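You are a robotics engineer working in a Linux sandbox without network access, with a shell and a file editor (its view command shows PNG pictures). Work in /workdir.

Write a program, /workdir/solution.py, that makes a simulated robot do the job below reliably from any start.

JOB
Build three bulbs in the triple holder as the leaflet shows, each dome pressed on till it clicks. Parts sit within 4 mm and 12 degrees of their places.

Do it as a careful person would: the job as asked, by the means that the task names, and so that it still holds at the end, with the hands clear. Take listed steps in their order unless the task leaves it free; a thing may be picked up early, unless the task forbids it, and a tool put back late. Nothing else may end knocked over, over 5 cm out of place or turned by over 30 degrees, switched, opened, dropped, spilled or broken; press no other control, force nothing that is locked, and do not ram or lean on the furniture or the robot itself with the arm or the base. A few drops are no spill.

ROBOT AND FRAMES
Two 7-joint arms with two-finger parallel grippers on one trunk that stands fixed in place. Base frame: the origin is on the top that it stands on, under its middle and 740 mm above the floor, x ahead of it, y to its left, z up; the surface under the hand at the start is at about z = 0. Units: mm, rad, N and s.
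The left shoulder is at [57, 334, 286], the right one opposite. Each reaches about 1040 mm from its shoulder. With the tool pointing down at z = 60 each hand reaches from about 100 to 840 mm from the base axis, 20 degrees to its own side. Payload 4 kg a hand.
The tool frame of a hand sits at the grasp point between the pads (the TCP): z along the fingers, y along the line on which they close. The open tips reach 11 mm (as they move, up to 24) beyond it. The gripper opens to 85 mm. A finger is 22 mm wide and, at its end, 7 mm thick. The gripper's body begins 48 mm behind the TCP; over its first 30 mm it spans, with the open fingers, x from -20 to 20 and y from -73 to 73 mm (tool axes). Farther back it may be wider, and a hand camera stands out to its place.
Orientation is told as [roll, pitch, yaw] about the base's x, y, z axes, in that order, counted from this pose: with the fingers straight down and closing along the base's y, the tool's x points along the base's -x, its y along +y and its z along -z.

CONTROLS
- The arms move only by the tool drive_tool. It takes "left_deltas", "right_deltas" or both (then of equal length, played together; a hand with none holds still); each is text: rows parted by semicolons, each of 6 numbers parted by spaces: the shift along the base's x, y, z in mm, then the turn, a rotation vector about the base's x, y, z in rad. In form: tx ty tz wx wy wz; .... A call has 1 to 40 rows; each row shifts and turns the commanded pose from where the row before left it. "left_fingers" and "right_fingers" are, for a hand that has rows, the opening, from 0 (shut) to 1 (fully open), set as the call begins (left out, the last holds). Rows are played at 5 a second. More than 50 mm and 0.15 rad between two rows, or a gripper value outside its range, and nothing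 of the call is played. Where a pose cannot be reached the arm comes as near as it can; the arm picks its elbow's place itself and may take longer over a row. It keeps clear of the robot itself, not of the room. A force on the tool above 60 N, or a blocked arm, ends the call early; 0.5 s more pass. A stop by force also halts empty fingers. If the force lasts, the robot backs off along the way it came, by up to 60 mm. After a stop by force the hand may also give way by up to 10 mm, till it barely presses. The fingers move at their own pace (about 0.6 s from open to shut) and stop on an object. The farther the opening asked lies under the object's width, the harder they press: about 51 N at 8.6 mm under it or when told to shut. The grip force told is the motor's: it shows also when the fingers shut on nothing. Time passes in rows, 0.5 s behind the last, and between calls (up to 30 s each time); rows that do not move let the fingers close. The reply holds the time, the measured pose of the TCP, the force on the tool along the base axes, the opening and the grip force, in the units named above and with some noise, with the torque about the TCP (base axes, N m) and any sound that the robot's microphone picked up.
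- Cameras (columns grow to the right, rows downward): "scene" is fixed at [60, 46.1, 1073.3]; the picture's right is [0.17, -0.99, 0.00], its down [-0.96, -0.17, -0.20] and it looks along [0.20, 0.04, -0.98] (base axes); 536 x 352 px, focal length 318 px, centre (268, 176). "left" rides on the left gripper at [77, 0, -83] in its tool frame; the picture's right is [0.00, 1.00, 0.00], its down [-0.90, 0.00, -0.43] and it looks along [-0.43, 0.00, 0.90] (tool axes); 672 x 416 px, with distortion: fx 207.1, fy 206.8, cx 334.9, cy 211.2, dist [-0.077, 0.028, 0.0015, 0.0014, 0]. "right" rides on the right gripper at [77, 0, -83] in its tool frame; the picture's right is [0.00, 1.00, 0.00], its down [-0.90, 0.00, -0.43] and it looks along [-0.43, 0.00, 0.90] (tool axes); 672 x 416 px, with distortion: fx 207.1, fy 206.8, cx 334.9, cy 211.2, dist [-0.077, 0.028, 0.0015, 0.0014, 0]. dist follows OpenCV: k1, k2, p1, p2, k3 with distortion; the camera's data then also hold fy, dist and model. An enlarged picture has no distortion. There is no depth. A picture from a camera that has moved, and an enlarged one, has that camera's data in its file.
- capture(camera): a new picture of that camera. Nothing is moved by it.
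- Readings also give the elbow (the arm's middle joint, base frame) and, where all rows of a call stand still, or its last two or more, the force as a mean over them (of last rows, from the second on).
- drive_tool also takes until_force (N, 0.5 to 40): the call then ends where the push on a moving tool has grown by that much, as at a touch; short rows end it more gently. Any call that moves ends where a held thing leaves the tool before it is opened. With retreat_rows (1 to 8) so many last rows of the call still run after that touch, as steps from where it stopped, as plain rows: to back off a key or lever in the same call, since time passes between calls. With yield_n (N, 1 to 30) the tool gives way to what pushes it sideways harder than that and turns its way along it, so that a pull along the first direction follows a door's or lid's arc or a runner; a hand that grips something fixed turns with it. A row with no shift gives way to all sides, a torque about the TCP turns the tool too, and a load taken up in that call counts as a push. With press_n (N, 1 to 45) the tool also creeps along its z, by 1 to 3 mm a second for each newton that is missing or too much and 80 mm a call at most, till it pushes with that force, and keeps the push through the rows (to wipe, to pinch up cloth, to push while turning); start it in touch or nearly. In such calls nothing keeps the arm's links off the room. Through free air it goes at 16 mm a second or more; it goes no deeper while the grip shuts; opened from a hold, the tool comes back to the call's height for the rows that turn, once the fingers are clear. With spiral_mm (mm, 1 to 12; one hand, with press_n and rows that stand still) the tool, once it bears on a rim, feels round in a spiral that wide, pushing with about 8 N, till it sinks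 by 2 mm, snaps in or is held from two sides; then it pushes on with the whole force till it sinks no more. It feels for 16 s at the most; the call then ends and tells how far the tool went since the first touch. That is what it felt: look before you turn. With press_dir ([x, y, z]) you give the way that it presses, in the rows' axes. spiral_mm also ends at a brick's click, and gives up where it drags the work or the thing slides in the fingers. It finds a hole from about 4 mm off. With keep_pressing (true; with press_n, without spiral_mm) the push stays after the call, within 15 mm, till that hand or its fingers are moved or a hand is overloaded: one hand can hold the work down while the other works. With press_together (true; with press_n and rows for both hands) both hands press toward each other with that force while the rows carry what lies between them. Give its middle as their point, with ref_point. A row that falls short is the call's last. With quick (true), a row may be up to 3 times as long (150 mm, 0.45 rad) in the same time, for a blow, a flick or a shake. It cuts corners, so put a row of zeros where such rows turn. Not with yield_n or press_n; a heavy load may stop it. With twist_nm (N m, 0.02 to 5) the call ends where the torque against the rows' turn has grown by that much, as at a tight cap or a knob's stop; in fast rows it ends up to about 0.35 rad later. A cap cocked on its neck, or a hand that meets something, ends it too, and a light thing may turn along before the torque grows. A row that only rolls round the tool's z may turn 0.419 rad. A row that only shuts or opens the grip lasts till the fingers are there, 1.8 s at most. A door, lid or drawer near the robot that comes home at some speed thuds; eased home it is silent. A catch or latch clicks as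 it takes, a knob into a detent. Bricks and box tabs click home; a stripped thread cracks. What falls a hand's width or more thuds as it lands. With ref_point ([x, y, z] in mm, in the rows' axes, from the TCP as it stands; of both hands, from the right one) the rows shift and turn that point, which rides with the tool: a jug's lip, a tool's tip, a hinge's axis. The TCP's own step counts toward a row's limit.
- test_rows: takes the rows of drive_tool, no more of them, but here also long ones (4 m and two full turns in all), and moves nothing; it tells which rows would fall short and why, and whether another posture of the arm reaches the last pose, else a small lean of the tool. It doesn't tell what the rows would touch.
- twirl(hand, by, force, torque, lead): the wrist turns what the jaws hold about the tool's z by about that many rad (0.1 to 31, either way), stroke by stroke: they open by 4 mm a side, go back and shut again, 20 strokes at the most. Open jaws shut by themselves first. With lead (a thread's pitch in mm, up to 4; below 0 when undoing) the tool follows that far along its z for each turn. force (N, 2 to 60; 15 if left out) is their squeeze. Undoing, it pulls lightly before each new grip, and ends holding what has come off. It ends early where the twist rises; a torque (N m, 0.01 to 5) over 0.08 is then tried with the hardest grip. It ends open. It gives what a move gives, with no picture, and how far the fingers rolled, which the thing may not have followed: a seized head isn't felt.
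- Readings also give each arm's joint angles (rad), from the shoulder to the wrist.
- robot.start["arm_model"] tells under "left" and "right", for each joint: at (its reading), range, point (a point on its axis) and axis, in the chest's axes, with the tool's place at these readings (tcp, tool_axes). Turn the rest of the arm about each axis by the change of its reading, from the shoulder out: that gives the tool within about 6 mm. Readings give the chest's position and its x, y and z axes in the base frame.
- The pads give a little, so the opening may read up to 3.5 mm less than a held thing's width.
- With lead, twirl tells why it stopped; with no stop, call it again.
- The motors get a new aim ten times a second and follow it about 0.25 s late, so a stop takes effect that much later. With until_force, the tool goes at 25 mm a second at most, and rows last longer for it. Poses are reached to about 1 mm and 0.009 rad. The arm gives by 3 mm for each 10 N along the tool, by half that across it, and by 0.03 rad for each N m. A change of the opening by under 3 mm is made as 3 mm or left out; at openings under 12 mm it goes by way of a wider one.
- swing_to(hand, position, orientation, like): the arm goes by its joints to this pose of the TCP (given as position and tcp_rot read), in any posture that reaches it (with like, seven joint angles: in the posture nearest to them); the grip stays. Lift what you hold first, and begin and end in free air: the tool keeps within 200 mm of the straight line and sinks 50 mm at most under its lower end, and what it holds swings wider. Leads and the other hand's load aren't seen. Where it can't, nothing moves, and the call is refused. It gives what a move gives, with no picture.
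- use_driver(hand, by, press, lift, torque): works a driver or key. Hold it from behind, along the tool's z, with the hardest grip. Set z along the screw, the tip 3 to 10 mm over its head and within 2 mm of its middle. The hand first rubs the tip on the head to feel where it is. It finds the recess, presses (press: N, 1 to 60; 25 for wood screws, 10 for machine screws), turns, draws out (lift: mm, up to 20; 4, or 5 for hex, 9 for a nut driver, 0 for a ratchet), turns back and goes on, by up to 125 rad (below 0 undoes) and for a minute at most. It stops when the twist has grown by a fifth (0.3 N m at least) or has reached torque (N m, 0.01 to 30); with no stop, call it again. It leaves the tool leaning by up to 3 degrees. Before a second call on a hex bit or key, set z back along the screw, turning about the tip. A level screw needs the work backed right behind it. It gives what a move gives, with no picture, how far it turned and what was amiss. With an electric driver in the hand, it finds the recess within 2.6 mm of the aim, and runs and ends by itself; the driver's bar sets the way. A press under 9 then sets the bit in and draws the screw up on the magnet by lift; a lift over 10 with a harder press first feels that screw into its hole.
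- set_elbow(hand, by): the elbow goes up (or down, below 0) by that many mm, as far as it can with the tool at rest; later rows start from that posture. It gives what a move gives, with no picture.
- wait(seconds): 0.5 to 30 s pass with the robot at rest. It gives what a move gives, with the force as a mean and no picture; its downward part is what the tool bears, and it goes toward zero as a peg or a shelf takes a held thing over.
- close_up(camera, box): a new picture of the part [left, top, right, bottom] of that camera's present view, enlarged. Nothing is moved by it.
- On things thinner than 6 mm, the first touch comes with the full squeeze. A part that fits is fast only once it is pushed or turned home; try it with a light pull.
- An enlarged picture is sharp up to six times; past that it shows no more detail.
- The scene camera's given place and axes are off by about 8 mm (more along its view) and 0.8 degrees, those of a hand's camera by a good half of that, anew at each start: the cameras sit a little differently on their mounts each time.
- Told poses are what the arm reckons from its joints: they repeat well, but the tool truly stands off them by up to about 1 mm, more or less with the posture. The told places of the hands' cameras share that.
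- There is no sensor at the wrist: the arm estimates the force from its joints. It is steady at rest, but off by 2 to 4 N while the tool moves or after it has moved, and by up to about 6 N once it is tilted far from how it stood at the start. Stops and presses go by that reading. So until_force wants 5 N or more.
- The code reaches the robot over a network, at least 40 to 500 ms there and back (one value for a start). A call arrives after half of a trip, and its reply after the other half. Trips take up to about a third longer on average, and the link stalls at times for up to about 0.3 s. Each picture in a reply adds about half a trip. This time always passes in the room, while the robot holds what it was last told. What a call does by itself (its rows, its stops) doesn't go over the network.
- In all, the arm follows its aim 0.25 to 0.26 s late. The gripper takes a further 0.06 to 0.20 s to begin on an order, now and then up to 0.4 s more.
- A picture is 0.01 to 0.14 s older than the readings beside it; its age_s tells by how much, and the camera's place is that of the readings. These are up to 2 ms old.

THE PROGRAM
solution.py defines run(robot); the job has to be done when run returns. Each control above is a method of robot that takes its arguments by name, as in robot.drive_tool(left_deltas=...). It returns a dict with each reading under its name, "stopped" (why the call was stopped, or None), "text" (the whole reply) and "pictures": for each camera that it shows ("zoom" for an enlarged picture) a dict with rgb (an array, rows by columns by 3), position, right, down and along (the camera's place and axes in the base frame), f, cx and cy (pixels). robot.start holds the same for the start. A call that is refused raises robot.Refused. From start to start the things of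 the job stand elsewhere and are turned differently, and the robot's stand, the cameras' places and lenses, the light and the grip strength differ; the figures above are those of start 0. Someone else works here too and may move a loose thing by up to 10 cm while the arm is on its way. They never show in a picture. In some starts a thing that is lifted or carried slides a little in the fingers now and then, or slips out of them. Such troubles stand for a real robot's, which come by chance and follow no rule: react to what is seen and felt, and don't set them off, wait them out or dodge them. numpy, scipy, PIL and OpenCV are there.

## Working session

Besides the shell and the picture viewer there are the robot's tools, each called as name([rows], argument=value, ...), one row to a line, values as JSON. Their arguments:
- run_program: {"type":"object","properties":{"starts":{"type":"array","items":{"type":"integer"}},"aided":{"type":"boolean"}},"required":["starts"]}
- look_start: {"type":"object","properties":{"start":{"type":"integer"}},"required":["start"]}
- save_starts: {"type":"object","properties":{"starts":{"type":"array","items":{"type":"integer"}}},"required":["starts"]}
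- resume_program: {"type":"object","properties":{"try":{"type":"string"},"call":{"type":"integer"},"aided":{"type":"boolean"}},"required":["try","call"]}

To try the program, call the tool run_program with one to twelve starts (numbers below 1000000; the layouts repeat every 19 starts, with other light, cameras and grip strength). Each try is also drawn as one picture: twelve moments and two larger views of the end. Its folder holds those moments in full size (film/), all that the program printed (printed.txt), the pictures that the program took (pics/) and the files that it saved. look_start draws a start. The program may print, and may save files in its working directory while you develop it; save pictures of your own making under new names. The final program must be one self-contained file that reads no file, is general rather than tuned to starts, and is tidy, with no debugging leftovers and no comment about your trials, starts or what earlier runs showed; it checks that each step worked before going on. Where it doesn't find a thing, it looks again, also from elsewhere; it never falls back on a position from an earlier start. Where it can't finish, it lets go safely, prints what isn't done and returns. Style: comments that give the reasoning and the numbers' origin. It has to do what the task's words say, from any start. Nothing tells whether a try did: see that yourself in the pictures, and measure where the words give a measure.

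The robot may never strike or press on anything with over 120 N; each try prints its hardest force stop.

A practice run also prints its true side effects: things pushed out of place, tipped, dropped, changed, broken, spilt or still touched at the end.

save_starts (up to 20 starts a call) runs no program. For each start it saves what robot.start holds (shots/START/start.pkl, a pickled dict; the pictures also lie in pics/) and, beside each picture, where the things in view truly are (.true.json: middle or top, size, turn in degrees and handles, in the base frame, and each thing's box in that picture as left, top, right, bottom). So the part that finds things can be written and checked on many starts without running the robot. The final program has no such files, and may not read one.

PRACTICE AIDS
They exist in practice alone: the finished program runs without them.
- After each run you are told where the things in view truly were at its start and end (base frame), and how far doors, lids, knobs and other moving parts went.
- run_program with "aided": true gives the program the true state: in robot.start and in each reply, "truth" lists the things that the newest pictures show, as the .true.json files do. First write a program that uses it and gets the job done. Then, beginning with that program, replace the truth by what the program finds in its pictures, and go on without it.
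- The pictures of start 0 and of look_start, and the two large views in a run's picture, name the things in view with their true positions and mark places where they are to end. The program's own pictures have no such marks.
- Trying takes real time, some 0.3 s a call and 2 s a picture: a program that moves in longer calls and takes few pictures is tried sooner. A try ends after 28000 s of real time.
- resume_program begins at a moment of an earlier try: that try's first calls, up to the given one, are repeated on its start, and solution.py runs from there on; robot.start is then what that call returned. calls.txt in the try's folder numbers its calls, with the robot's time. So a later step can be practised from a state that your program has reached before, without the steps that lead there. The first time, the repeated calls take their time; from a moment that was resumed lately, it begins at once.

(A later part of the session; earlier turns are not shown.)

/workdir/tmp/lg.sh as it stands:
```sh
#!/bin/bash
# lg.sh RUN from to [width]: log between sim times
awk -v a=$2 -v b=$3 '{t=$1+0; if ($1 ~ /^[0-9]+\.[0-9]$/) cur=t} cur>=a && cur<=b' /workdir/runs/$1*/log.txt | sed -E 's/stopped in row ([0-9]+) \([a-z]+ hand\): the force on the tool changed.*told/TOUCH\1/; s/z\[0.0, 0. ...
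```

```bash
cd /workdir && tmp/lg.sh 035_start104 200 290 170 | grep -v "^  *<\(dio\|dri\)" | grep -v "note_parts\|-> None\|V[0-9]* [lr]" | head -70
```

```text
  201.0     . drive r 15 {'until_force': 18} [399.4, -188.1, 91.6] F [-2.1, -2.0, 17.1] g 52.0 q3 -0.141 ez 660   
  201.0     -> True
  202.8   . drive r 3 {'fingers': 0.79} [399.4, -188.0, 91.6] F [2.3, 0.3, 2.1] g 66.8 q3 -0.143 ez 660   
  204.5   . drive r 6  [399.2, -188.5, 125.4] F [2.3, 1.2, 1.3] g 66.8 q3 -0.162 ez 673   
  205.3   . drive r 1  [399.6, -188.0, 131.4] F [1.8, 0.6, 1.4] g 66.8 q3 -0.164 ez 675   
  205.3 finish 0
  205.3   face [399.894, -187.705, 94.5] 255 (right, left) 0
  207.0     . drive r 5  [332.8, -225.7, 172.7] F [1.9, 0.4, -0.3] g 66.8 q3 -0.063 ez 701   
  207.0     -> right
  207.0   is_home V32 housing P[ 399.05 -187.24    0.  ]h135.1
  207.0     -> True
  207.0 next_pair housing
  207.0   -> (<housing [212.6  62.4  26.6] yaw 135 zz 0.28 s0.57 t0.43 o0>, 2)
  207.0 inspect <housing [212.6  62.4  26.6] yaw 135 zz 0.28 s0.57 t0.43 o0>
  207.0   face [212.605, 62.411, 26.561] 215.00
  210.2     . drive r 12  [278.2, -550.2, 410.5] F [1.1, 1.7, 1.7] g 66.8 q3 0.515 ez 707   
  213.2     . drive l 11  [174.0, 129.6, 132.3] F [0.2, -0.3, 0.9] g 0.0 q3 -0.347 ez 702   
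  213.2     -> left
  213.2   TRUTH [('hous', 228, 46, 20)]
                    <dome [245.4 104.5  11. ] yaw 0 zz 1.00 s0.71 t1.07 o1>
                    <housing [213.1  61.8  26.6] yaw 136 zz 0.28 s0.49 t0.84 o0>
                    <dome [ 310.9 -268.2   11. ] yaw 0 zz 1.00 s0.97 t0.62 o1>
                    <dome [118.2 163.5  11. ] yaw 0 zz 1.00 s0.81 t0.45 o1>
  213.2   -> <housing [213.1  61.8  26.6] yaw 136 zz 0.28 s0.49 t0.84 o0>  cpu1.3
  213.2 fetch <housing [213.1  61.8  26.6] yaw 136 zz 0.28 s0.49 t0.84 o0> 2
  213.2   draw_clear <housing [213.1  61.8  26.6] yaw 136 zz 0.28 s0.49 t0.84 o0>
  218.3     . drive l 3 {'fingers': 0.0} [174.1, 129.4, 132.5] F [0.1, 0.1, 0.5] g 0.0 q3 -0.347 ez 702   
  221.3     . drive l 11  [197.7, 92.8, 115.4] F [0.1, 0.7, 0.1] g 0.0 q3 -0.609 ez 686   
  224.0     . drive l 11  [220.5, 56.4, 99.5] F [0.1, -0.8, 0.2] g 0.0 q3 -0.878 ez 649   
  227.0     . drive l 13 {'until_force': 6} [222.0, 56.3, 75.9] F [-0.9, -1.9, 0.8] g 0.0 q3 -0.798 ez 638 stopped in row 12 (left hand): the force on the tool changed by
  229.9     . drive l 12 {'press_n': 5} [190.6, 75.4, 75.2] F [-0.5, 0.1, 1.2] g 0.0 q3 -0.792 ez 649   
  229.9   !! there was no room to take a housing
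  229.9 PRINT Trying again: there was no room to take a housing.
  229.9 recover
  231.3   . drive l 4  [190.1, 74.9, 115.7] F [-0.7, 0.0, 0.4] g 0.0 q3 -0.955 ez 666   
  233.0   . set_e l 1 {'by': 24.1} [189.9, 75.1, 115.2] F [-0.3, 0.0, 0.0] g 0.0 q3 -0.482 ez 685   
  233.0   face [190.6, 75.4, 0.0] 300 (left, right)
  235.5     . drive l 9  [190.2, 113.4, 241.5] F [-0.6, -0.4, 1.2] g 0.0 q3 -0.398 ez 706   
  237.9     . drive l 9  [190.2, 152.4, 366.5] F [0.9, 0.6, 0.5] g 0.0 q3 -0.332 ez 695   
  237.9     -> left
  237.9   TRUTH [('hous', 225, 49, 20)]
                    <dome [245.4 104.5  11. ] yaw 0 zz 1.00 s0.71 t1.07 o1>
                    <dome [118.  163.3  11. ] yaw -0 zz 1.00 s0.71 t0.46 o1>
                    <housing [208.7  64.1  26.6] yaw 136 zz 0.28 s0.46 t0.34 o0> cpu0.5
  237.9 next_pair housing
  237.9   -> (<housing [208.7  64.1  26.6] yaw 136 zz 0.28 s0.46 t0.34 o0>, 2)
  237.9 inspect <housing [208.7  64.1  26.6] yaw 136 zz 0.28 s0.46 t0.34 o0>
  237.9   face [208.667, 64.089, 26.561] 215.00
  240.6     . drive l 7  [207.9, 140.9, 131.4] F [-0.8, -0.7, 1.5] g 0.0 q3 -0.407 ez 700   
  240.6     -> left
  240.6   TRUTH [('hous', 225, 49, 20)]
                    <dome [245.5 104.6  11. ] yaw 0 zz 1.00 s0.69 t1.02 o1>
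                    <housing [209.4  64.2  26.6] yaw 136 zz 0.28 s0.50 t0.85 o0>
                    <dome [118.9 163.7  11. ] yaw 0 zz 1.00 s0.81 t0.55 o1>
                    <dome [ 310.9 -268.2   11. ] yaw 0 zz 1.00 s0.97 t0.62 o1>
  240.6   -> <housing [209.4  64.2  26.6] yaw 136 zz 0.28 s0.50 t0.85 o0>  cpu1.0
  240.6 fetch <housing [209.4  64.2  26.6] yaw 136 zz 0.28 s0.50 t0.85 o0> 2
  240.6   draw_clear <housing [209.4  64.2  26.6] yaw 136 zz 0.28 s0.50 t0.85 o0>
  245.3     . drive l 3 {'fingers': 0.0} [208.1, 140.8, 131.8] F [-0.7, -0.6, 1.3] g 0.0 q3 -0.408 ez 701   
  247.7     . drive l 9  [212.7, 100.4, 114.5] F [0.2, -0.5, 0.9] g 0.0 q3 -0.623 ez 684   
  250.0     . drive l 9  [217.4, 58.4, 98.6] F [-1.0, 0.2, 0.0] g 0.0 q3 -0.852 ez 651   
  253.0     . drive l 13 {'until_force': 6} [217.7, 60.1, 75.7] F [-0.5, -1.2, 1.3] g 0.0 q3 -0.78 ez 641 stopped in row 12 (left hand): the force on the tool changed by 
  255.9     . drive l 12 {'press_n': 5} [186.6, 77.6, 75.2] F [0.2, -0.1, 1.6] g 0.0 q3 -0.773 ez 652   
  255.9   !! there was no room to take a housing
  255.9 PRINT Trying again: there was no room to take a housing.
  255.9 recover
  257.5   . drive l 5  [186.2, 78.1, 114.6] F [-0.5, -0.4, -1.5] g 0.0 q3 -0.935 ez 668   
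  259.1   . set_e l 1 {'by': 22.39} [186.2, 78.1, 114.9] F [-0.5, -0.4, -0.5] g 0.0 q3 -0.524 ez 685   
  259.1   face [186.6, 77.6, 0.0] 300 (left, right)
  261.7     . drive l 9  [186.0, 116.0, 241.4] F [1.2, -1.4, 0.7] g 0.0 q3 -0.442 ez 706   
```

```bash
cd /workdir && wc -l src/* && cat build.sh
```

```text
   135 src/a_geom.py
   132 src/b_view.py
   132 src/c_fit.py
   367 src/c_parts.py
   219 src/d_room.py
   385 src/e_arm.py
   633 src/f_job.py
  2003 total
#!/bin/bash
# dev build: ./build.sh [extra dev files]; final build: ./build.sh final
cd /workdir
if [ "$1" = final ]; then cat src/[a-z]_*.py > solution.py; else cat src/[a-z]_*.py dev/dbg.py "$@" > solution.py; fi
python -c "import ast;ast.parse(open('solution.py').read())" && python -m pyflakes solution.py 2>/dev/null | head
```

```bash
cd /workdir && cat src/e_arm.py
```

```text
# ---------------------------------------------------------------------------------------------
# The arms
# ---------------------------------------------------------------------------------------------

UPPER_ARM, FOREARM, WRIST_TO_TCP = 420.8, 314.4, 309.5
BALL = lathe((40, -45), (60, 0), (40, 45))[::4]  # holds a joint of the arm
HOME_HEIGHT = 410.0  # the fingers pass over the leaflet
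ROUTE_HEIGHTS = (90, 130, 170, 210, 260, 320, 380, 430)
NEAR, WIDE = 3.0, 12.0  # the room to leave when going straight up or down, and when travelling
HOVER = 40.0  # the last stretch to a part: from here the fingertips clear its top


def rows_text(poses):
    return ";".join(" ".join(f"{value:.5f}" for value in np.r_[b[:3, 3] - a[:3, 3], turn_between(a, b)])
                    for a, b in zip(poses, poses[1:]))


class Link:
    """The robot, its two arms and their latest readings."""

    def __init__(self, robot, room):
        self.robot, self.readings = robot, robot.start
        self.sounds = []
        self.arms = [Arm(side, self, room) for side in SHOULDERS]

    def other(self, arm):
        return next(other for other in self.arms if other is not arm)

    def call(self, control, **arguments):
        """Use a control that moves something, and keep its readings."""
        try:
            self.readings = getattr(self.robot, control)(**arguments)
        except self.robot.Refused as refusal:
            raise Trouble(f"{control} was refused: {refusal}") from refusal
        if self.readings.get("heard"):
            self.sounds.append(str(self.readings["heard"]))
        return self.readings

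    def robot_pieces(self, viewer):
        """Convex pieces that hold as much of the robot as the viewer's camera may see."""
        pieces = [solid_points(solid) for solid in BASES + MAST[:2]]
        for arm in self.arms:
            joints = [arm.shoulder, np.array(self.readings[arm.side + "_elbow"])]
            if arm is not viewer:
                joints.append(apply(arm.pose, [0, 0, -WRIST_TO_TCP]))
                pieces.append(apply(arm.pose, hand_points(arm.gap)))
            pieces += [loft(a + BALL, b + BALL, 8) for a, b in zip(joints, joints[1:])]
        return pieces


class Arm:
    """One arm with its hand and camera. It keeps its elbow up, over the line to its wrist."""

    def __init__(self, side, link, room):
        self.side, self.link, self.room = side, link, room
        self.shoulder = SHOULDERS[side]
        self.outward = 1 if side == "left" else -1
        self.lens = link.readings["pictures"][side]
        self.cast = colour_cast(self.lens)
        self.fix = np.zeros(6)   # the camera's shift and turn on its mount
        self.holder = None       # the holder's pose by this arm's own reckoning
        self.held = None         # the part in the hand, posed in the tool frame
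        self.parked = False

    def read(self, name):
        return self.link.readings[f"{self.side}_{name}"]

    @property
    def pose(self):
        pose = shift(*self.read("position"))
        pose[:3, :3] = Rotation.from_euler("xyz", self.read("tcp_rot")).as_matrix() @ np.diag([-1, 1, -1])
        return pose

    @property
    def gap(self):
        return float(np.clip(self.read("finger_gap"), 0, FULL_GAP))

    @property
    def load(self):
        """Points on what the hand holds; a part that has slipped may stand out any way."""
        if self.held is None:
            return None
        return self.held.points if self.held.gap else BALL + [0, 0, tip_reach(self.gap)]

    # -- kinematics --

    def joints(self, pose):
        """The joint angles for a pose with the elbow up, or None where the arm is too short."""
        wrist = apply(pose, [0, 0, -WRIST_TO_TCP]) - self.shoulder
        span, azimuth = np.linalg.norm(wrist), bearing(wrist)
        if not UPPER_ARM - FOREARM < span < UPPER_ARM + FOREARM:
            return None
        lift = np.arccos(wrist[2] / span) - np.arccos(
            (span ** 2 + UPPER_ARM ** 2 - FOREARM ** 2) / (2 * UPPER_ARM * span))
        elbow = np.arccos((span ** 2 - UPPER_ARM ** 2 - FOREARM ** 2) / (2 * UPPER_ARM * FOREARM))
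        hand = (turn(z=azimuth) @ turn(y=lift + elbow)).T @ pose @ turn(z=np.pi)
        sign = self.outward
        return np.array([-sign * azimuth, lift, 0, elbow, sign * bearing(hand[:2, 2]),
                         np.arccos(np.clip(hand[2, 2], -1, 1)), sign * np.arctan2(hand[2, 1], -hand[2, 0])])

    def forearm(self, pose):
        """Points over the forearm's lower half, with the elbow up."""
        joints, wrist = self.joints(pose), apply(pose, [0, 0, -WRIST_TO_TCP])
        if joints is None:
            return wrist[None]
        elbow = self.shoulder + apply(turn(z=-self.outward * joints[0]) @ turn(y=joints[1]), [0, 0, UPPER_ARM])
        return loft(wrist + BALL, (wrist + elbow) / 2 + BALL, 4)

    def coordinates(self, pose):
        """The wrist's bearing, the camera's heading counted from it, and the tool's tilt."""
        axis = np.cross([0, 0, -1], pose[:3, 2])
        tilt = axis * np.arctan2(np.linalg.norm(axis), -pose[2, 2]) / max(np.linalg.norm(axis), 1e-9)
        azimuth = bearing(apply(pose, [0, 0, -WRIST_TO_TCP]) - self.shoulder)
        return azimuth, wrap(bearing((turn(*tilt).T @ pose)[:2, 0]) - azimuth), tilt

    def twist(self, pose):
        """How far the last joint is from its middle; its stop is at 3.05."""
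        return abs(self.coordinates(pose)[1])

    def can_reach(self, pose, margin=1.0):
        """Whether a pose is inside the arm's limits. A goal keeps the whole margin, so that the
        ways to and from it, which keep none, don't hang on a hair."""
        joints = self.joints(pose)
        if joints is None:
            return False
        # The joints' stops are at 3.05, the elbow's at 0.03 and 2.53, and the wrist's at 2.04.
        # The robot keeps a hand about 150 mm from the other arm's base.
        limits = ((2.7 - abs(joints[0])) / 0.25, (joints[3] - 0.2) / 0.18, (2.525 - joints[3]) / 0.02,
                  (2.03 - joints[5]) / 0.08, (2.9 - self.twist(pose)) / 0.25,
                  (apart(apply(pose, [0, 0, -WRIST_TO_TCP]), self.shoulder) - 150) / 20,
                  (apart(pose[:3, 3], self.link.other(self).shoulder) - 142) / 8)
        return min(limits) > margin

    def serves(self, point):
        """Whether the hand can work at a point with its fingers straight down."""
        return self.can_reach(tool_pose(point + [0, 0, 20], bearing(point - self.shoulder)))

    def leg(self, start, end, count, arc=False):
        """Poses from start to end, straight or round the shoulder, never through the stop of
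        the first or the last joint."""
        (azimuth0, twist0, tilt0), (azimuth1, twist1, tilt1) = map(self.coordinates, (start, end))
        a, b = start[:3, 3] - self.shoulder, end[:3, 3] - self.shoulder
        sweep = bearing(b) - bearing(a) if arc else 0.0
        b = apply(turn(z=-sweep), b)
        poses = []
        for t in np.linspace(0, 1, count + 1):
            point = self.shoulder + apply(turn(z=sweep * t), a + (b - a) * t)
            heading = azimuth0 + twist0 + (azimuth1 - azimuth0 + twist1 - twist0) * t
            poses.append(shift(*point) @ turn(*(tilt0 + (tilt1 - tilt0) * t)) @ turn(z=heading) @ DOWN)
        return poses

    def row_count(self, start, end, arc=False, step=35.0):
        """Rows for a leg, inside the limits of 50 mm and 0.15 rad a row."""
        poses = self.leg(start, end, 6, arc)
        return max(int(np.ceil(6 * max(np.linalg.norm(b[:3, 3] - a[:3, 3]) / step,
                                       np.linalg.norm(turn_between(a, b)) / 0.125)))
                   for a, b in zip(poses, poses[1:])) or 1

    # -- planning --

    def clearance(self, poses, gap=None, load=None, without=None):
        """How near the hand, with its load, comes to anything in these poses."""
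        points = hand_points(self.gap if gap is None else gap)
        if load is not None:
            points = np.vstack([points, load])
        other, others = self.link.other(self), []
        if other.parked:
            x, y, z = other.pose[:3, 3]
            others = [Solid(x, y, 0, 0, 0, 90, z + 360, z - 25)]
        clouds = [apply(pose, points) for pose in poses]
        # A leaning hand brings the forearm low.
        clouds += [self.forearm(pose) for pose in poses[::3] if pose[2, 2] > -0.9]
        return self.room.clearance(np.vstack(clouds), without, others)

    def room_at(self, pose, gap, load=None, without=None):
        """The room that the hand has on the last stretch to a pose; below zero out of reach."""
        stretch = [pose @ shift(z=-back) for back in np.linspace(0, HOVER, 4)]
        if not (self.can_reach(stretch[0]) and self.can_reach(stretch[-1])):
            return -1.0
        return self.clearance(stretch, gap, load, without)

    def routes(self, start, end, gap=None, load=None):
        """Free ways between two poses, the lowest first: back along the tool, across, and in.
        A route is a list of legs (start, end, arc)."""
        def free(a, b, arc, room):
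            poses = self.leg(a, b, 2 * self.row_count(a, b, arc), arc)
            return (all(self.can_reach(pose, 0) for pose in poses[2::2])
                    and self.clearance(poses, gap, load) >= room)

        def ladder(pose, room):
            """For each height, the nearest to it that the hand gets by backing out of a pose."""
            rungs = [pose]
            for height in heights:
                rise = max(height - pose[2, 3], 0)
                ways = (pose @ shift(z=-rise / max(-pose[2, 2], 0.7)), shift(z=rise) @ pose)
                rungs.append(next((way for way in ways if rise and free(pose, way, False, room)), rungs[-1]))
                yield rungs[-1]

        def crossings(a, b, detour):
            if not detour:
                return [[(a, b, False)], [(a, b, True)]]
            # The hand can turn and lean in the open, ahead of its own base.
            hub = self.rest_pose(-25 * DEG, 340)
            c, d = (shift(*hub[:2, 3] - pose[:2, 3]) @ pose for pose in (a, b))
            return [legs for arc in (False, True) for legs in (
                [(a, c, arc), (c, b, arc)], [(a, d, arc), (d, b, arc)], [(a, c, arc), (c, d, False), (d, b, arc)])]

        # A pose that is hemmed in may be left, as long as the hand comes no nearer to anything.
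        least = min(NEAR, self.clearance([start], gap, load) - 0.5)
        heights = [0] + [height for height in ROUTE_HEIGHTS if height > min(start[2, 3], end[2, 3])]
        for room, detour in ((WIDE, False), (WIDE, True), (least, False), (least, True)):
            for height, a, b in zip(heights, ladder(start, least), ladder(end, NEAR)):
                if room < WIDE and max(height, min(start[2, 3], end[2, 3])) < 170:
                    continue
                for across in crossings(a, b, detour):
                    if all(free(*leg, room) for leg in across):
                        legs = [(start, a, False)] + across + [(b, end, False)]
                        yield [leg for leg in legs if not np.allclose(leg[0], leg[1], atol=1e-4)]

    def test(self, legs):
        """Whether the robot finds all of these legs in reach, without meeting itself."""
        poses = [self.pose]
        for a, b, arc in legs:
            poses += self.leg(a, b, int(np.ceil(self.row_count(a, b, arc) / 5)), arc)[1:]
        try:
            reply = self.link.robot.test_rows(**{self.side + "_deltas": rows_text(poses[:41])})
        except self.link.robot.Refused:
            return False
        return "every row is in reach" in reply["text"]

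    # -- moving --

    def drive(self, poses, gap=None, **options):
        """Play poses as rows; a stop is a trouble unless a touch was asked for."""
        if gap is not None:
            options[self.side + "_fingers"] = float(np.clip(gap / FULL_GAP, 0, 1))
        self.parked = False
        for first in range(0, len(poses) - 1, 40):
            reply = self.link.call("drive_tool", **options,
                                   **{self.side + "_deltas": rows_text(poses[first:first + 41])})
            # Between a housing's facets and its corners the gap differs by 1.6 mm.
            if self.held and self.held.gap and (
                    "left the tool" in (reply["stopped"] or "") or abs(self.gap - self.held.gap) > 2.1):
                self.held.gap = None
                raise Trouble(f"a {self.held.kind.name} slipped")
            if reply["stopped"]:
                if "until_force" in options or "press_n" in options:
                    break
                raise Trouble(f"the {self.side} arm was stopped: {reply['stopped']}")
        return reply

    def move(self, end, arc=False, step=35.0, within=4.0, gap=None):
        """Go to a pose by one leg. Rows count from the measured pose, so that a rest left by
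        friction or by a press is made up in the next round."""
        for _ in range(4):
            start = self.pose
            self.drive(self.leg(start, end, self.row_count(start, end, arc, step), arc), gap)
            miss = np.linalg.norm(self.pose[:3, 3] - end[:3, 3])
            askew = np.linalg.norm(turn_between(self.pose, end))
            if miss < within and askew < within / 100 + 0.003:
                return
        if miss > 4 or askew > 0.04:
            raise Trouble(f"the {self.side} arm fell {miss:.0f} mm short")

    def feel(self, end, force, step=3.0):
        """Go slowly toward a pose till the push grows by `force`; tell whether it did."""
        start = self.pose
        reply = self.drive(self.leg(start, end, self.row_count(start, end, step=step)), until_force=force)
        return bool(reply["stopped"])

    def sink(self, end):
        """Come down on a pose in three stages. The joints stick by up to a millimetre; each stage
        makes up for what the last one left, without turning them back."""
        height = self.pose[2, 3] - end[2, 3]
        for rest in (min(height / 2, 8), min(height / 4, 4), 0):
            start, stop = self.pose, shift(z=rest) @ end
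            self.drive(self.leg(start, stop, self.row_count(start, stop, step=8)))

    def back_off(self, distance):
        self.move(self.pose @ shift(z=-distance), step=10)

    def swing(self, pose):
        """Go to a pose by the joints, into the posture with the elbow up."""
        angles = Rotation.from_matrix(pose[:3, :3] @ np.diag([-1, 1, -1])).as_euler("xyz")
        self.link.call("swing_to", hand=self.side, position=pose[:3, 3].tolist(),
                       orientation=angles.tolist(), like=self.joints(pose).tolist())

    def straighten(self):
        """Rows let the elbow drift down sideways, toward the walls, and with the upper arm
        upright they wind the first and the third joint up against each other. Undo that."""
        if not self.can_reach(self.pose, 0):
            return
        wound = abs(self.read("joint angles")[2])
        sag = self.shoulder[2] + UPPER_ARM * np.cos(self.joints(self.pose)[1]) - self.read("elbow")[2]
        # Swung on the spot, the hand strays by up to 40 mm times the square of that angle.
        if wound > 0.8 and self.clearance([self.pose], load=self.load) > min(WIDE + 40 * wound ** 2, 100):
            self.swing(self.pose)
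        elif sag > 18 and wound < 1.4:
            self.link.call("set_elbow", hand=self.side, by=float(sag))

    def follow(self, legs):
        for start, end, arc in legs:
            stops = self.leg(start, end, -(-self.row_count(start, end, arc) // 12), arc)
            for stop in stops[1:]:
                self.move(stop, arc)
                if self.pose[2, 3] > 100:
                    self.straighten()

    def route_to(self, end, then=()):
        """A free route from here that the robot can play, along with the legs after it."""
        for legs in itertools.islice(self.routes(self.pose, end, load=self.load), 4):
            if not legs + list(then) or self.test(legs + list(then)):
                return legs
        return None

    def go(self, end, then=()):
        """Go to a pose if there is a free route to it and on from it; tell whether there was."""
        legs = self.route_to(end, then)
        if legs is not None:
            self.follow(legs)
        return legs is not None

    def set_gap(self, gap):
        self.drive([self.pose] * 4, gap)

    def let_go(self, gap):
        self.held = None
        self.set_gap(gap)

    def rest_pose(self, outward=-10 * DEG, radius=400.0):
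        """A pose high over the bench, turned to the arm's own side by `outward`."""
        azimuth = self.outward * outward
        x, y, _ = self.shoulder + apply(turn(z=azimuth), [radius, 0, 0])
        return tool_pose([x, y, HOME_HEIGHT], azimuth)

    def park(self):
        """Stand aside, as far out as the walls allow."""
        poses = (self.rest_pose(outward, 310) for outward in np.arange(60, -16, -15) * DEG)
        self.parked = self.parked or any(self.go(pose) for pose in poses
                                         if self.clearance([pose], load=self.load) > 25)
        if not self.parked:
            raise Trouble(f"no free way for the {self.side} arm")

    # -- looking --

    def capture(self):
        return View(self.link.robot.capture(camera=self.side)["pictures"][self.side], self)

    def close_up(self, points):
        """An enlarged picture that holds these points."""
        x, y, z = (apply(np.linalg.inv(self.pose), points) - CAMERA).T
        # The camera is turned 25.5 degrees toward the fingers.
        depth, down = np.maximum(0.9026 * z - 0.4305 * x, 1), -0.9026 * x - 0.4305 * z
        flat = np.c_[y / depth, down / depth].clip(-2, 2)
        r2 = (flat ** 2).sum(1, keepdims=True)
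        k1, k2 = self.lens["dist"][:2]
        uv = flat * (1 + k1 * r2 + k2 * r2 ** 2) * self.lens["f"] + [self.lens["cx"], self.lens["cy"]]
        size = np.array(self.lens["rgb"].shape[1::-1])
        # Past six times a picture shows no more; the margin allows for the camera's errors.
        half = size / 2 * np.clip(((np.ptp(uv, axis=0) + 24) / size).max(), 1 / 6, 1)
        middle = np.clip((uv.min(0) + uv.max(0)) / 2, half, size - half)
        box = [int(value) for value in np.r_[middle - half, middle + half]]
        return View(self.link.robot.close_up(camera=self.side, box=box)["pictures"]["zoom"], self)

    def view_poses(self, point, height):
        """Poses from which the camera sees a point, each with a cost: the best look straight
        down from about `height` above it."""
        here = self.pose
        headings = np.arange(12) * 30 * DEG
        for heading, slant, rise in itertools.product(headings, (0, 0.2, 0.45, 0.7), (0, 70, 150, 250)):
            above = height + rise
            eye = point + apply(turn(z=heading), [slant * above, 0, above])
            pose = tool_pose(eye, heading) @ shift(*-CAMERA)
            if self.can_reach(pose):
                swing = abs(self.coordinates(pose)[1] - self.coordinates(here)[1])
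                yield (4 * slant + rise / 150 + 0.12 * swing + 0.1 * self.twist(pose) ** 2
                       + apart(pose[:3, 3], self.shoulder) / 1500), pose

    def sees(self, pose, point, without=None):
        """Whether the hand is free in this pose and nothing stands in the camera's way."""
        sight = loft(np.atleast_2d(point), np.atleast_2d(apply(pose, CAMERA)), 30)[5:]
        return (self.clearance([pose], load=self.load) > WIDE
                and (self.room.leaflet is None or distance_to(self.room.solids(without), sight) > 12))
```

```bash
cd /workdir && sed -n 1,330p src/f_job.py
```

```text
# ---------------------------------------------------------------------------------------------
# The job
# ---------------------------------------------------------------------------------------------

# Places to look down on: the first set covers the bench, the second sees behind what hid
# something from the first.
STATIONS = (((430, -480), (200, -560), (430, -180), (190, -130), (190, 130), (430, 130), (330, 430)),
            ((560, -350), (320, -600), (320, -330), (100, -200), (320, -20), (100, 200), (320, 280),
             (560, 300), (200, 520)))
FAR, CLOSE = 420.0, 215.0  # camera heights; at the lower the fingers still clear a housing
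SPARE = 13.0               # how much wider than a part the fingers open to take it
ASIDE = 55.0               # with a held part this far beside its seat, the camera sees both
MOST_LEAN = 72 * DEG       # beyond this the wrist would touch the top
TRIES = 14                 # troubles to put up with for each kind of part

# A way to take a part: `held` is the part as it will then sit in the tool frame.
Pick = namedtuple("Pick", "arm heading width held")


def heading_of(pose):
    """The bearing of the camera's side of the hand."""
    return bearing(np.cross([0, 0, 1], pose[:3, 1]))


class Job:
    def __init__(self, robot):
        self.room = Room()
        self.link = Link(robot, self.room)
        self.arms = self.link.arms
        self.filled = [0, 0, 0]  # how many parts each socket has
        self.views = [View(arm.lens, arm) for arm in self.arms]
        self.due = None          # the socket that a part is on its way to, till it is seen there
        self.searches = 0
        self.chance = np.random.default_rng(0)

    def open_sockets(self, kind):
        return [socket for socket, count in enumerate(self.filled) if count == KINDS.index(kind)]

    def wanted(self, kind):
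        return sum(count <= KINDS.index(kind) for count in self.filled)

    def socket_pose(self, socket, arm=None):
        return (arm or self.room).holder @ shift(x=(socket - 1) * PITCH)

    def nearest_arms(self, point):
        return sorted(self.arms, key=lambda arm: (not arm.serves(point), apart(point, arm.shoulder)))

    def ready_arms(self):
        return sorted(self.arms, key=lambda arm: arm.parked)

    # -- looking --

    def face(self, point, height, arms=None, without=None, penalty=lambda pose: 0):
        """Bring a camera over a point, `height` over the top, and tell whose it is."""
        arms = arms or self.nearest_arms(point)
        options = [(cost + penalty(pose) + 0.5 * rank + 0.3 * arm.parked, arm, pose) for rank, arm in enumerate(arms)
                   for cost, pose in arm.view_poses(point, height - point[2])]
        free = (option for option in sorted(options, key=lambda option: option[0])
                if option[1].sees(option[2], point, without))
        for _, arm, pose in itertools.islice(free, 12):
            self.link.other(arm).park()
            if arm.go(pose):
                return arm
        raise Trouble("no camera can be brought over the place")

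    def look_around(self, stations, height):
        views = []
        for x, y in stations:
            try:
                arm = self.face(np.array([x, y, 0.0]), height, [self.arms[y <= 0]])
            except Trouble:
                continue
            views.append(arm.capture())
            self.room.add_floor(views[-1])
        return views

    def get_ready(self):
        """Raise both hands over the leaflet, bring them in from the walls and square the arms up."""
        for view in self.views:
            self.room.add_floor(view)
        for arm in sorted(self.arms, key=lambda arm: arm.outward * arm.pose[1, 3]):
            for point in (np.r_[arm.pose[:2, 3], HOME_HEIGHT], arm.rest_pose()[:3, 3]):
                way = point - arm.pose[:3, 3]
                steps = np.linspace(0, 1, int(np.linalg.norm(way) / 35) + 2)
                arm.drive([shift(*way * step) for step in steps])
        for arm in self.arms:
            arm.swing(arm.rest_pose())

    def survey(self):
        """Find the leaflet and the boards, calibrate the cameras, and then find the parts."""
        for stations in STATIONS:
            self.views += self.look_around(stations, FAR)
            if (self.room.find_leaflet() and self.room.find_boards(self.views)
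                    and all(self.calibrate(arm) for arm in self.arms)):
                break
        else:
            raise Trouble("the leaflet or the holder was not found")
        self.room.green[:] = False
        for view in self.views:
            self.room.add_floor(view)
        self.room.find_leaflet()
        self.room.find_boards(self.views)
        self.room.holder = self.arms[0].holder
        self.room.note_parts(self.views)
        if any(len(self.room.parts_of(kind)) < 3 for kind in KINDS):
            self.search(*KINDS)

    def calibrate(self, arm):
        """Fit the camera's errors and the holder's pose together, to pictures from several sides;
        tell whether the holder's outline was found in them."""
        holder = self.room.holder
        board, sockets = holder_edges()
        views = []
        for along, height in ((PITCH, CLOSE), (0, 330), (-PITCH, CLOSE), (0, CLOSE)) * 2:
            self.face(apply(holder, [along, 0, HOLDER[2]]), height, [arm], 1 + round(along / PITCH),
                      lambda pose: sum(np.cos(heading_of(pose) - heading_of(view.tool)) for view in views) / 2)
            views.append(arm.close_up(apply(holder, board.points)))
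            if len(views) < 4:
                continue
            # The camera is off by some 5 mm and half a degree.
            x, share = fit(views, [board] + sum(sockets, []),
                           lambda x: (shift(x[6], x[7]) @ holder @ turn(z=x[8]), x[:6]), np.zeros(9),
                           [5, 5, 5, 0.008, 0.008, 0.008, 8, 8, 0.05], (28, 20, 14, 10, 6, 3, 2, 1, 0.7))
            if share > 0.78:
                arm.fix, arm.holder = x[:6], shift(x[6], x[7]) @ holder @ turn(z=x[8])
                return True
        return False

    def search(self, *kinds):
        """Look over the bench again, from other places and lower each time, and then closely at
        the boards, on which a driver hardly shows."""
        self.searches += 1
        height = max(FAR - 60 * self.searches, CLOSE)
        looks = itertools.chain((self.look_around([station], height) for station in STATIONS[self.searches % 2]),
                                (self.look_at_board(board) for board in self.room.boards))
        for views in looks:
            self.room.note_parts(views)
            if all(len(self.room.parts_of(kind)) >= self.wanted(kind) for kind in kinds):
                return

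    def look_at_board(self, board):
        views = []
        for along in (-board.a / 2, board.a / 2):
            point = apply(shift(board.x, board.y) @ turn(z=board.yaw), [along, 0, board.top])
            try:
                views.append(self.face(point, 260).close_up(point + ring(90, 0)))
            except Trouble:
                continue
        return views

    def inspect(self, part):
        """Look at a part closely from above; the part as it is found there."""
        arm = self.face(part.middle, CLOSE, without=part)
        view = arm.close_up(part.middle + ring(52, 0))
        self.room.parts.remove(part)
        self.room.note_parts([view, arm.capture()])
        near = [other for other in self.room.parts_of(part.kind) if apart(other.middle, part.middle) < 30]
        if not near:
            raise Trouble(f"a {part.kind.name} is not where it was")
        found = min(near, key=lambda other: apart(other.middle, part.middle))
        found.tries = part.tries
        if found.kind is HOUSING and found.upright:
            pose = turn_to_pocket(view, found.pose)
            if pose is not None:
                found.pose, found.oriented = pose, True
        return found

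    # -- planning --

    def next_pair(self, kind):
        """A part and its socket, paired so that one hand can do both wherever that is possible."""
        def cost(part, socket):
            seat = apply(self.socket_pose(socket), [0, 0, 70])
            direct = any(arm.serves(part.middle) and arm.serves(seat) for arm in self.arms)
            return (not direct) + (apart(part.middle, seat) / 1000) ** 2

        sockets = self.open_sockets(kind)
        if len(self.room.parts_of(kind)) < len(sockets):
            self.search(kind)
        parts = self.room.parts_of(kind)[:len(sockets)]
        if not parts:
            # It may have fallen into a bulb.
            self.due = int(self.chance.choice(sockets))
            raise Trouble(f"no {kind.name} was found")
        pairs = min((list(zip(parts, order)) for order in itertools.permutations(sockets)),
                    key=lambda pairs: sum(cost(*pair) for pair in pairs))
        return min(pairs, key=lambda pair: (pair[0].tries // 2, cost(*pair)))

    def picks(self, part, leans):
        """The ways to take a part, the best first."""
        options = []
        for heading, lean in itertools.product(part.headings(), leans):
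            pose, width = part.grasp(heading, lean)
            held = Part(part.kind, np.linalg.inv(pose) @ part.pose)
            held.lean = lean
            for arm in self.arms:
                if arm.room_at(pose, width + SPARE, without=part) > NEAR:
                    # Room counts for the fingers' sides: their tips are near the top anyway.
                    room = arm.clearance([shift(z=12) @ pose], width + SPARE, without=part)
                    cost = (0.1 * arm.twist(pose) ** 2 + apart(pose[:3, 3], arm.shoulder) / 500
                            + max(abs(arm.joints(pose)[0]) - 1.6, 0)
                            - min(room, 15) / 10 + lean ** 2 + held.level() ** 2 + 0.7 * part.askew(heading))
                    # What went wrong twice is not tried in just the same way again.
                    cost += 0.4 * max(part.tries - 2, 0) * self.chance.random()
                    options.append((cost, Pick(arm, heading, width, held)))
        return [pick for _, pick in sorted(options, key=lambda option: option[0])]

    def seatings(self, arm, held, socket):
        """The ways to put a held part into a socket, the best first: the tool's pose with the part
        in its seat, and a pose beside that from which the camera sees both."""
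        kind, options = held.kind, []
        rim = self.room.socket_solids()[socket].top
        for yaw in np.arange(0, 360, 180 if kind.keyed else 30) * DEG:
            seat = self.socket_pose(socket, arm) @ shift(z=kind.seat) @ turn(z=yaw) @ np.linalg.inv(held.pose)
            if arm.room_at(seat, kind.width + SPARE, without=socket) < NEAR:
                continue
            for rise in (14, 42, 70):
                above = shift(z=rim + rise - kind.seat) @ seat
                beside = above @ shift(x=-ASIDE)
                if arm.can_reach(beside) and arm.clearance(
                        arm.leg(beside, above, 3), kind.width, held.points) > WIDE:
                    options.append((0.1 * arm.twist(seat) ** 2 + rise / 60, seat, above, beside))
                    break
        return [option[1:] for option in sorted(options, key=lambda option: option[0])]

    def spots(self):
        """Bare places on the top to set a part down on, the roomiest and most central first."""
        options = []
        for x, y in itertools.product(range(120, 640, 30), range(-420, 440, 30)):
            point = np.array([x, y, 0.0])
            room = self.room.room_around(point)
            if room > 42 and self.room.is_bare(point, 30):
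                served = sum(arm.serves(point) for arm in self.arms)
                options.append((apart(point, (350, 0)) / 300 - min(room, 90) / 40 - 2 * served, point))
        spots = []
        for _, point in sorted(options, key=lambda option: option[0]):
            if all(apart(point, other) > 60 for other in spots):
                spots.append(point)
        return spots[:12]

    def landings(self, arm, held, width, spots, upright):
        """The tool's poses that set a held part down on one of the spots: so that it ends upright,
        or else lying."""
        kind = held.kind
        square = abs(held.pose[1, 2]) < 0.1  # its axis lies across the line on which the pads close
        if upright:
            # A part that falls upright from a tilt can as well fall from a little higher.
            ways = [(held.level() + side * tilt * DEG, drop) for tilt in kind.rights for drop in (0, 18, 40)
                    for side in (1, -1) if square and (tilt or (drop, side) == (0, 1))]
        else:
            # A housing that stood on its head is tipped far enough to fall on its side.
            tipped = kind is HOUSING and abs(wrap(held.level() - held.lean)) > 170 * DEG
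            ways = [(held.lean + side * 55 * DEG, 0) for side in (1, -1) if tipped] + [(held.lean, 0)]
        for lean, drop in ways:
            if abs(wrap(lean)) > MOST_LEAN:
                continue
            tool = tool_pose([0, 0, 0], 0, lean)
            landed = Part(kind, tool @ held.pose)
            centred = shift(*-landed.middle[:2], drop - landed.points[:, 2].min()) @ tool
            for spot in spots:
                poses = [shift(*spot) @ turn(z=yaw) @ centred for yaw in np.arange(0, 360, 30) * DEG]
                free = (pose for pose in sorted(poses, key=arm.twist)
                        if arm.room_at(pose, width + SPARE, held.points) > NEAR)
                yield from itertools.islice(free, 3)

    def deliveries(self, part, sockets):
        """The picks that take a standing part straight to one of the sockets, with that socket."""
        picks = [pick for pick in self.picks(part, [0.0]) if pick.width < part.kind.width + 1]
        for socket, pick in itertools.product(sockets, picks):
            if self.seatings(pick.arm, pick.held, socket):
                yield pick, socket

    def removals(self, part, upright):
        """The picks that take a part to a free spot, and leave it upright there or lying."""
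        spots = self.spots()
        for pick in self.picks(part, np.arange(-60, 70, 7.5) * DEG):
            if any(True for _ in self.landings(pick.arm, pick.held, pick.width, spots, upright)):
                yield pick, None

    def plans(self, part, socket):
        """What to do with a part, the best first. One that can't go straight to a socket is stood
        on a free spot; one that can't be stood up from where it lies is first laid down elsewhere."""
        if part.upright and part.oriented:
            sockets = sorted(self.open_sockets(part.kind), key=lambda other: other != socket)
            yield from itertools.islice(self.deliveries(part, sockets), 12)
        yield from itertools.islice(self.removals(part, upright=True), 30)
        if not part.upright:
            yield from itertools.islice(self.removals(part, upright=False), 12)

    # -- handling --

    def fetch(self, part, socket):
        """Take a part by the first plan that the robot can play; tell the arm and the socket."""
        for pick, target in self.plans(part, socket):
            arm = pick.arm
            self.link.other(arm).park()
            grasp, _ = part.grasp(pick.heading, pick.held.lean)
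            hover = grasp @ shift(z=-HOVER)
            if abs(arm.gap - pick.width - SPARE) > 2:
                arm.set_gap(pick.width + SPARE)
            if arm.go(hover, then=[(hover, grasp, False)]):
                self.take(part, pick)
                return arm, target
        if part.lying:
            self.draw_clear(part)
        raise Trouble(f"there was no room to take a {part.kind.name}")

    def strokes(self, part):
        """The ways to draw a lying part toward more room: an arm, and its first and last pose."""
        points, others = part.points, self.room.solids(part)
        top = points[points[:, 2] > points[:, 2].max() - 1].mean(0) + [0, 0, tip_reach(0)]

        def room(way):
            moved = points + 25 * way
            return min(distance_to(others, moved), self.room.inset(moved.mean(0)) - 40)

        for way in sorted(ring(1, 0, 12), key=room, reverse=True)[:3]:
            for arm, heading in itertools.product(self.nearest_arms(top), (bearing(way), bearing(-way))):
                # What rolls goes half as far as the fingertips, so it passes from their front to their back.
                first, last = (tool_pose(top + along * way, heading) for along in (-8, 28))
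                if min(arm.room_at(pose, 0, without=part) for pose in (first, last)) > NEAR:
                    yield arm, first, last

    def draw_clear(self, part):
        """Roll or draw a part away from what it lies against, lightly, under the shut fingertips."""
        for arm, first, last in self.strokes(part):
            self.link.other(arm).park()
            arm.set_gap(0)
            hover = shift(z=20) @ first
            if arm.go(hover, then=[(hover, first, False), (first, last, False)]):
```

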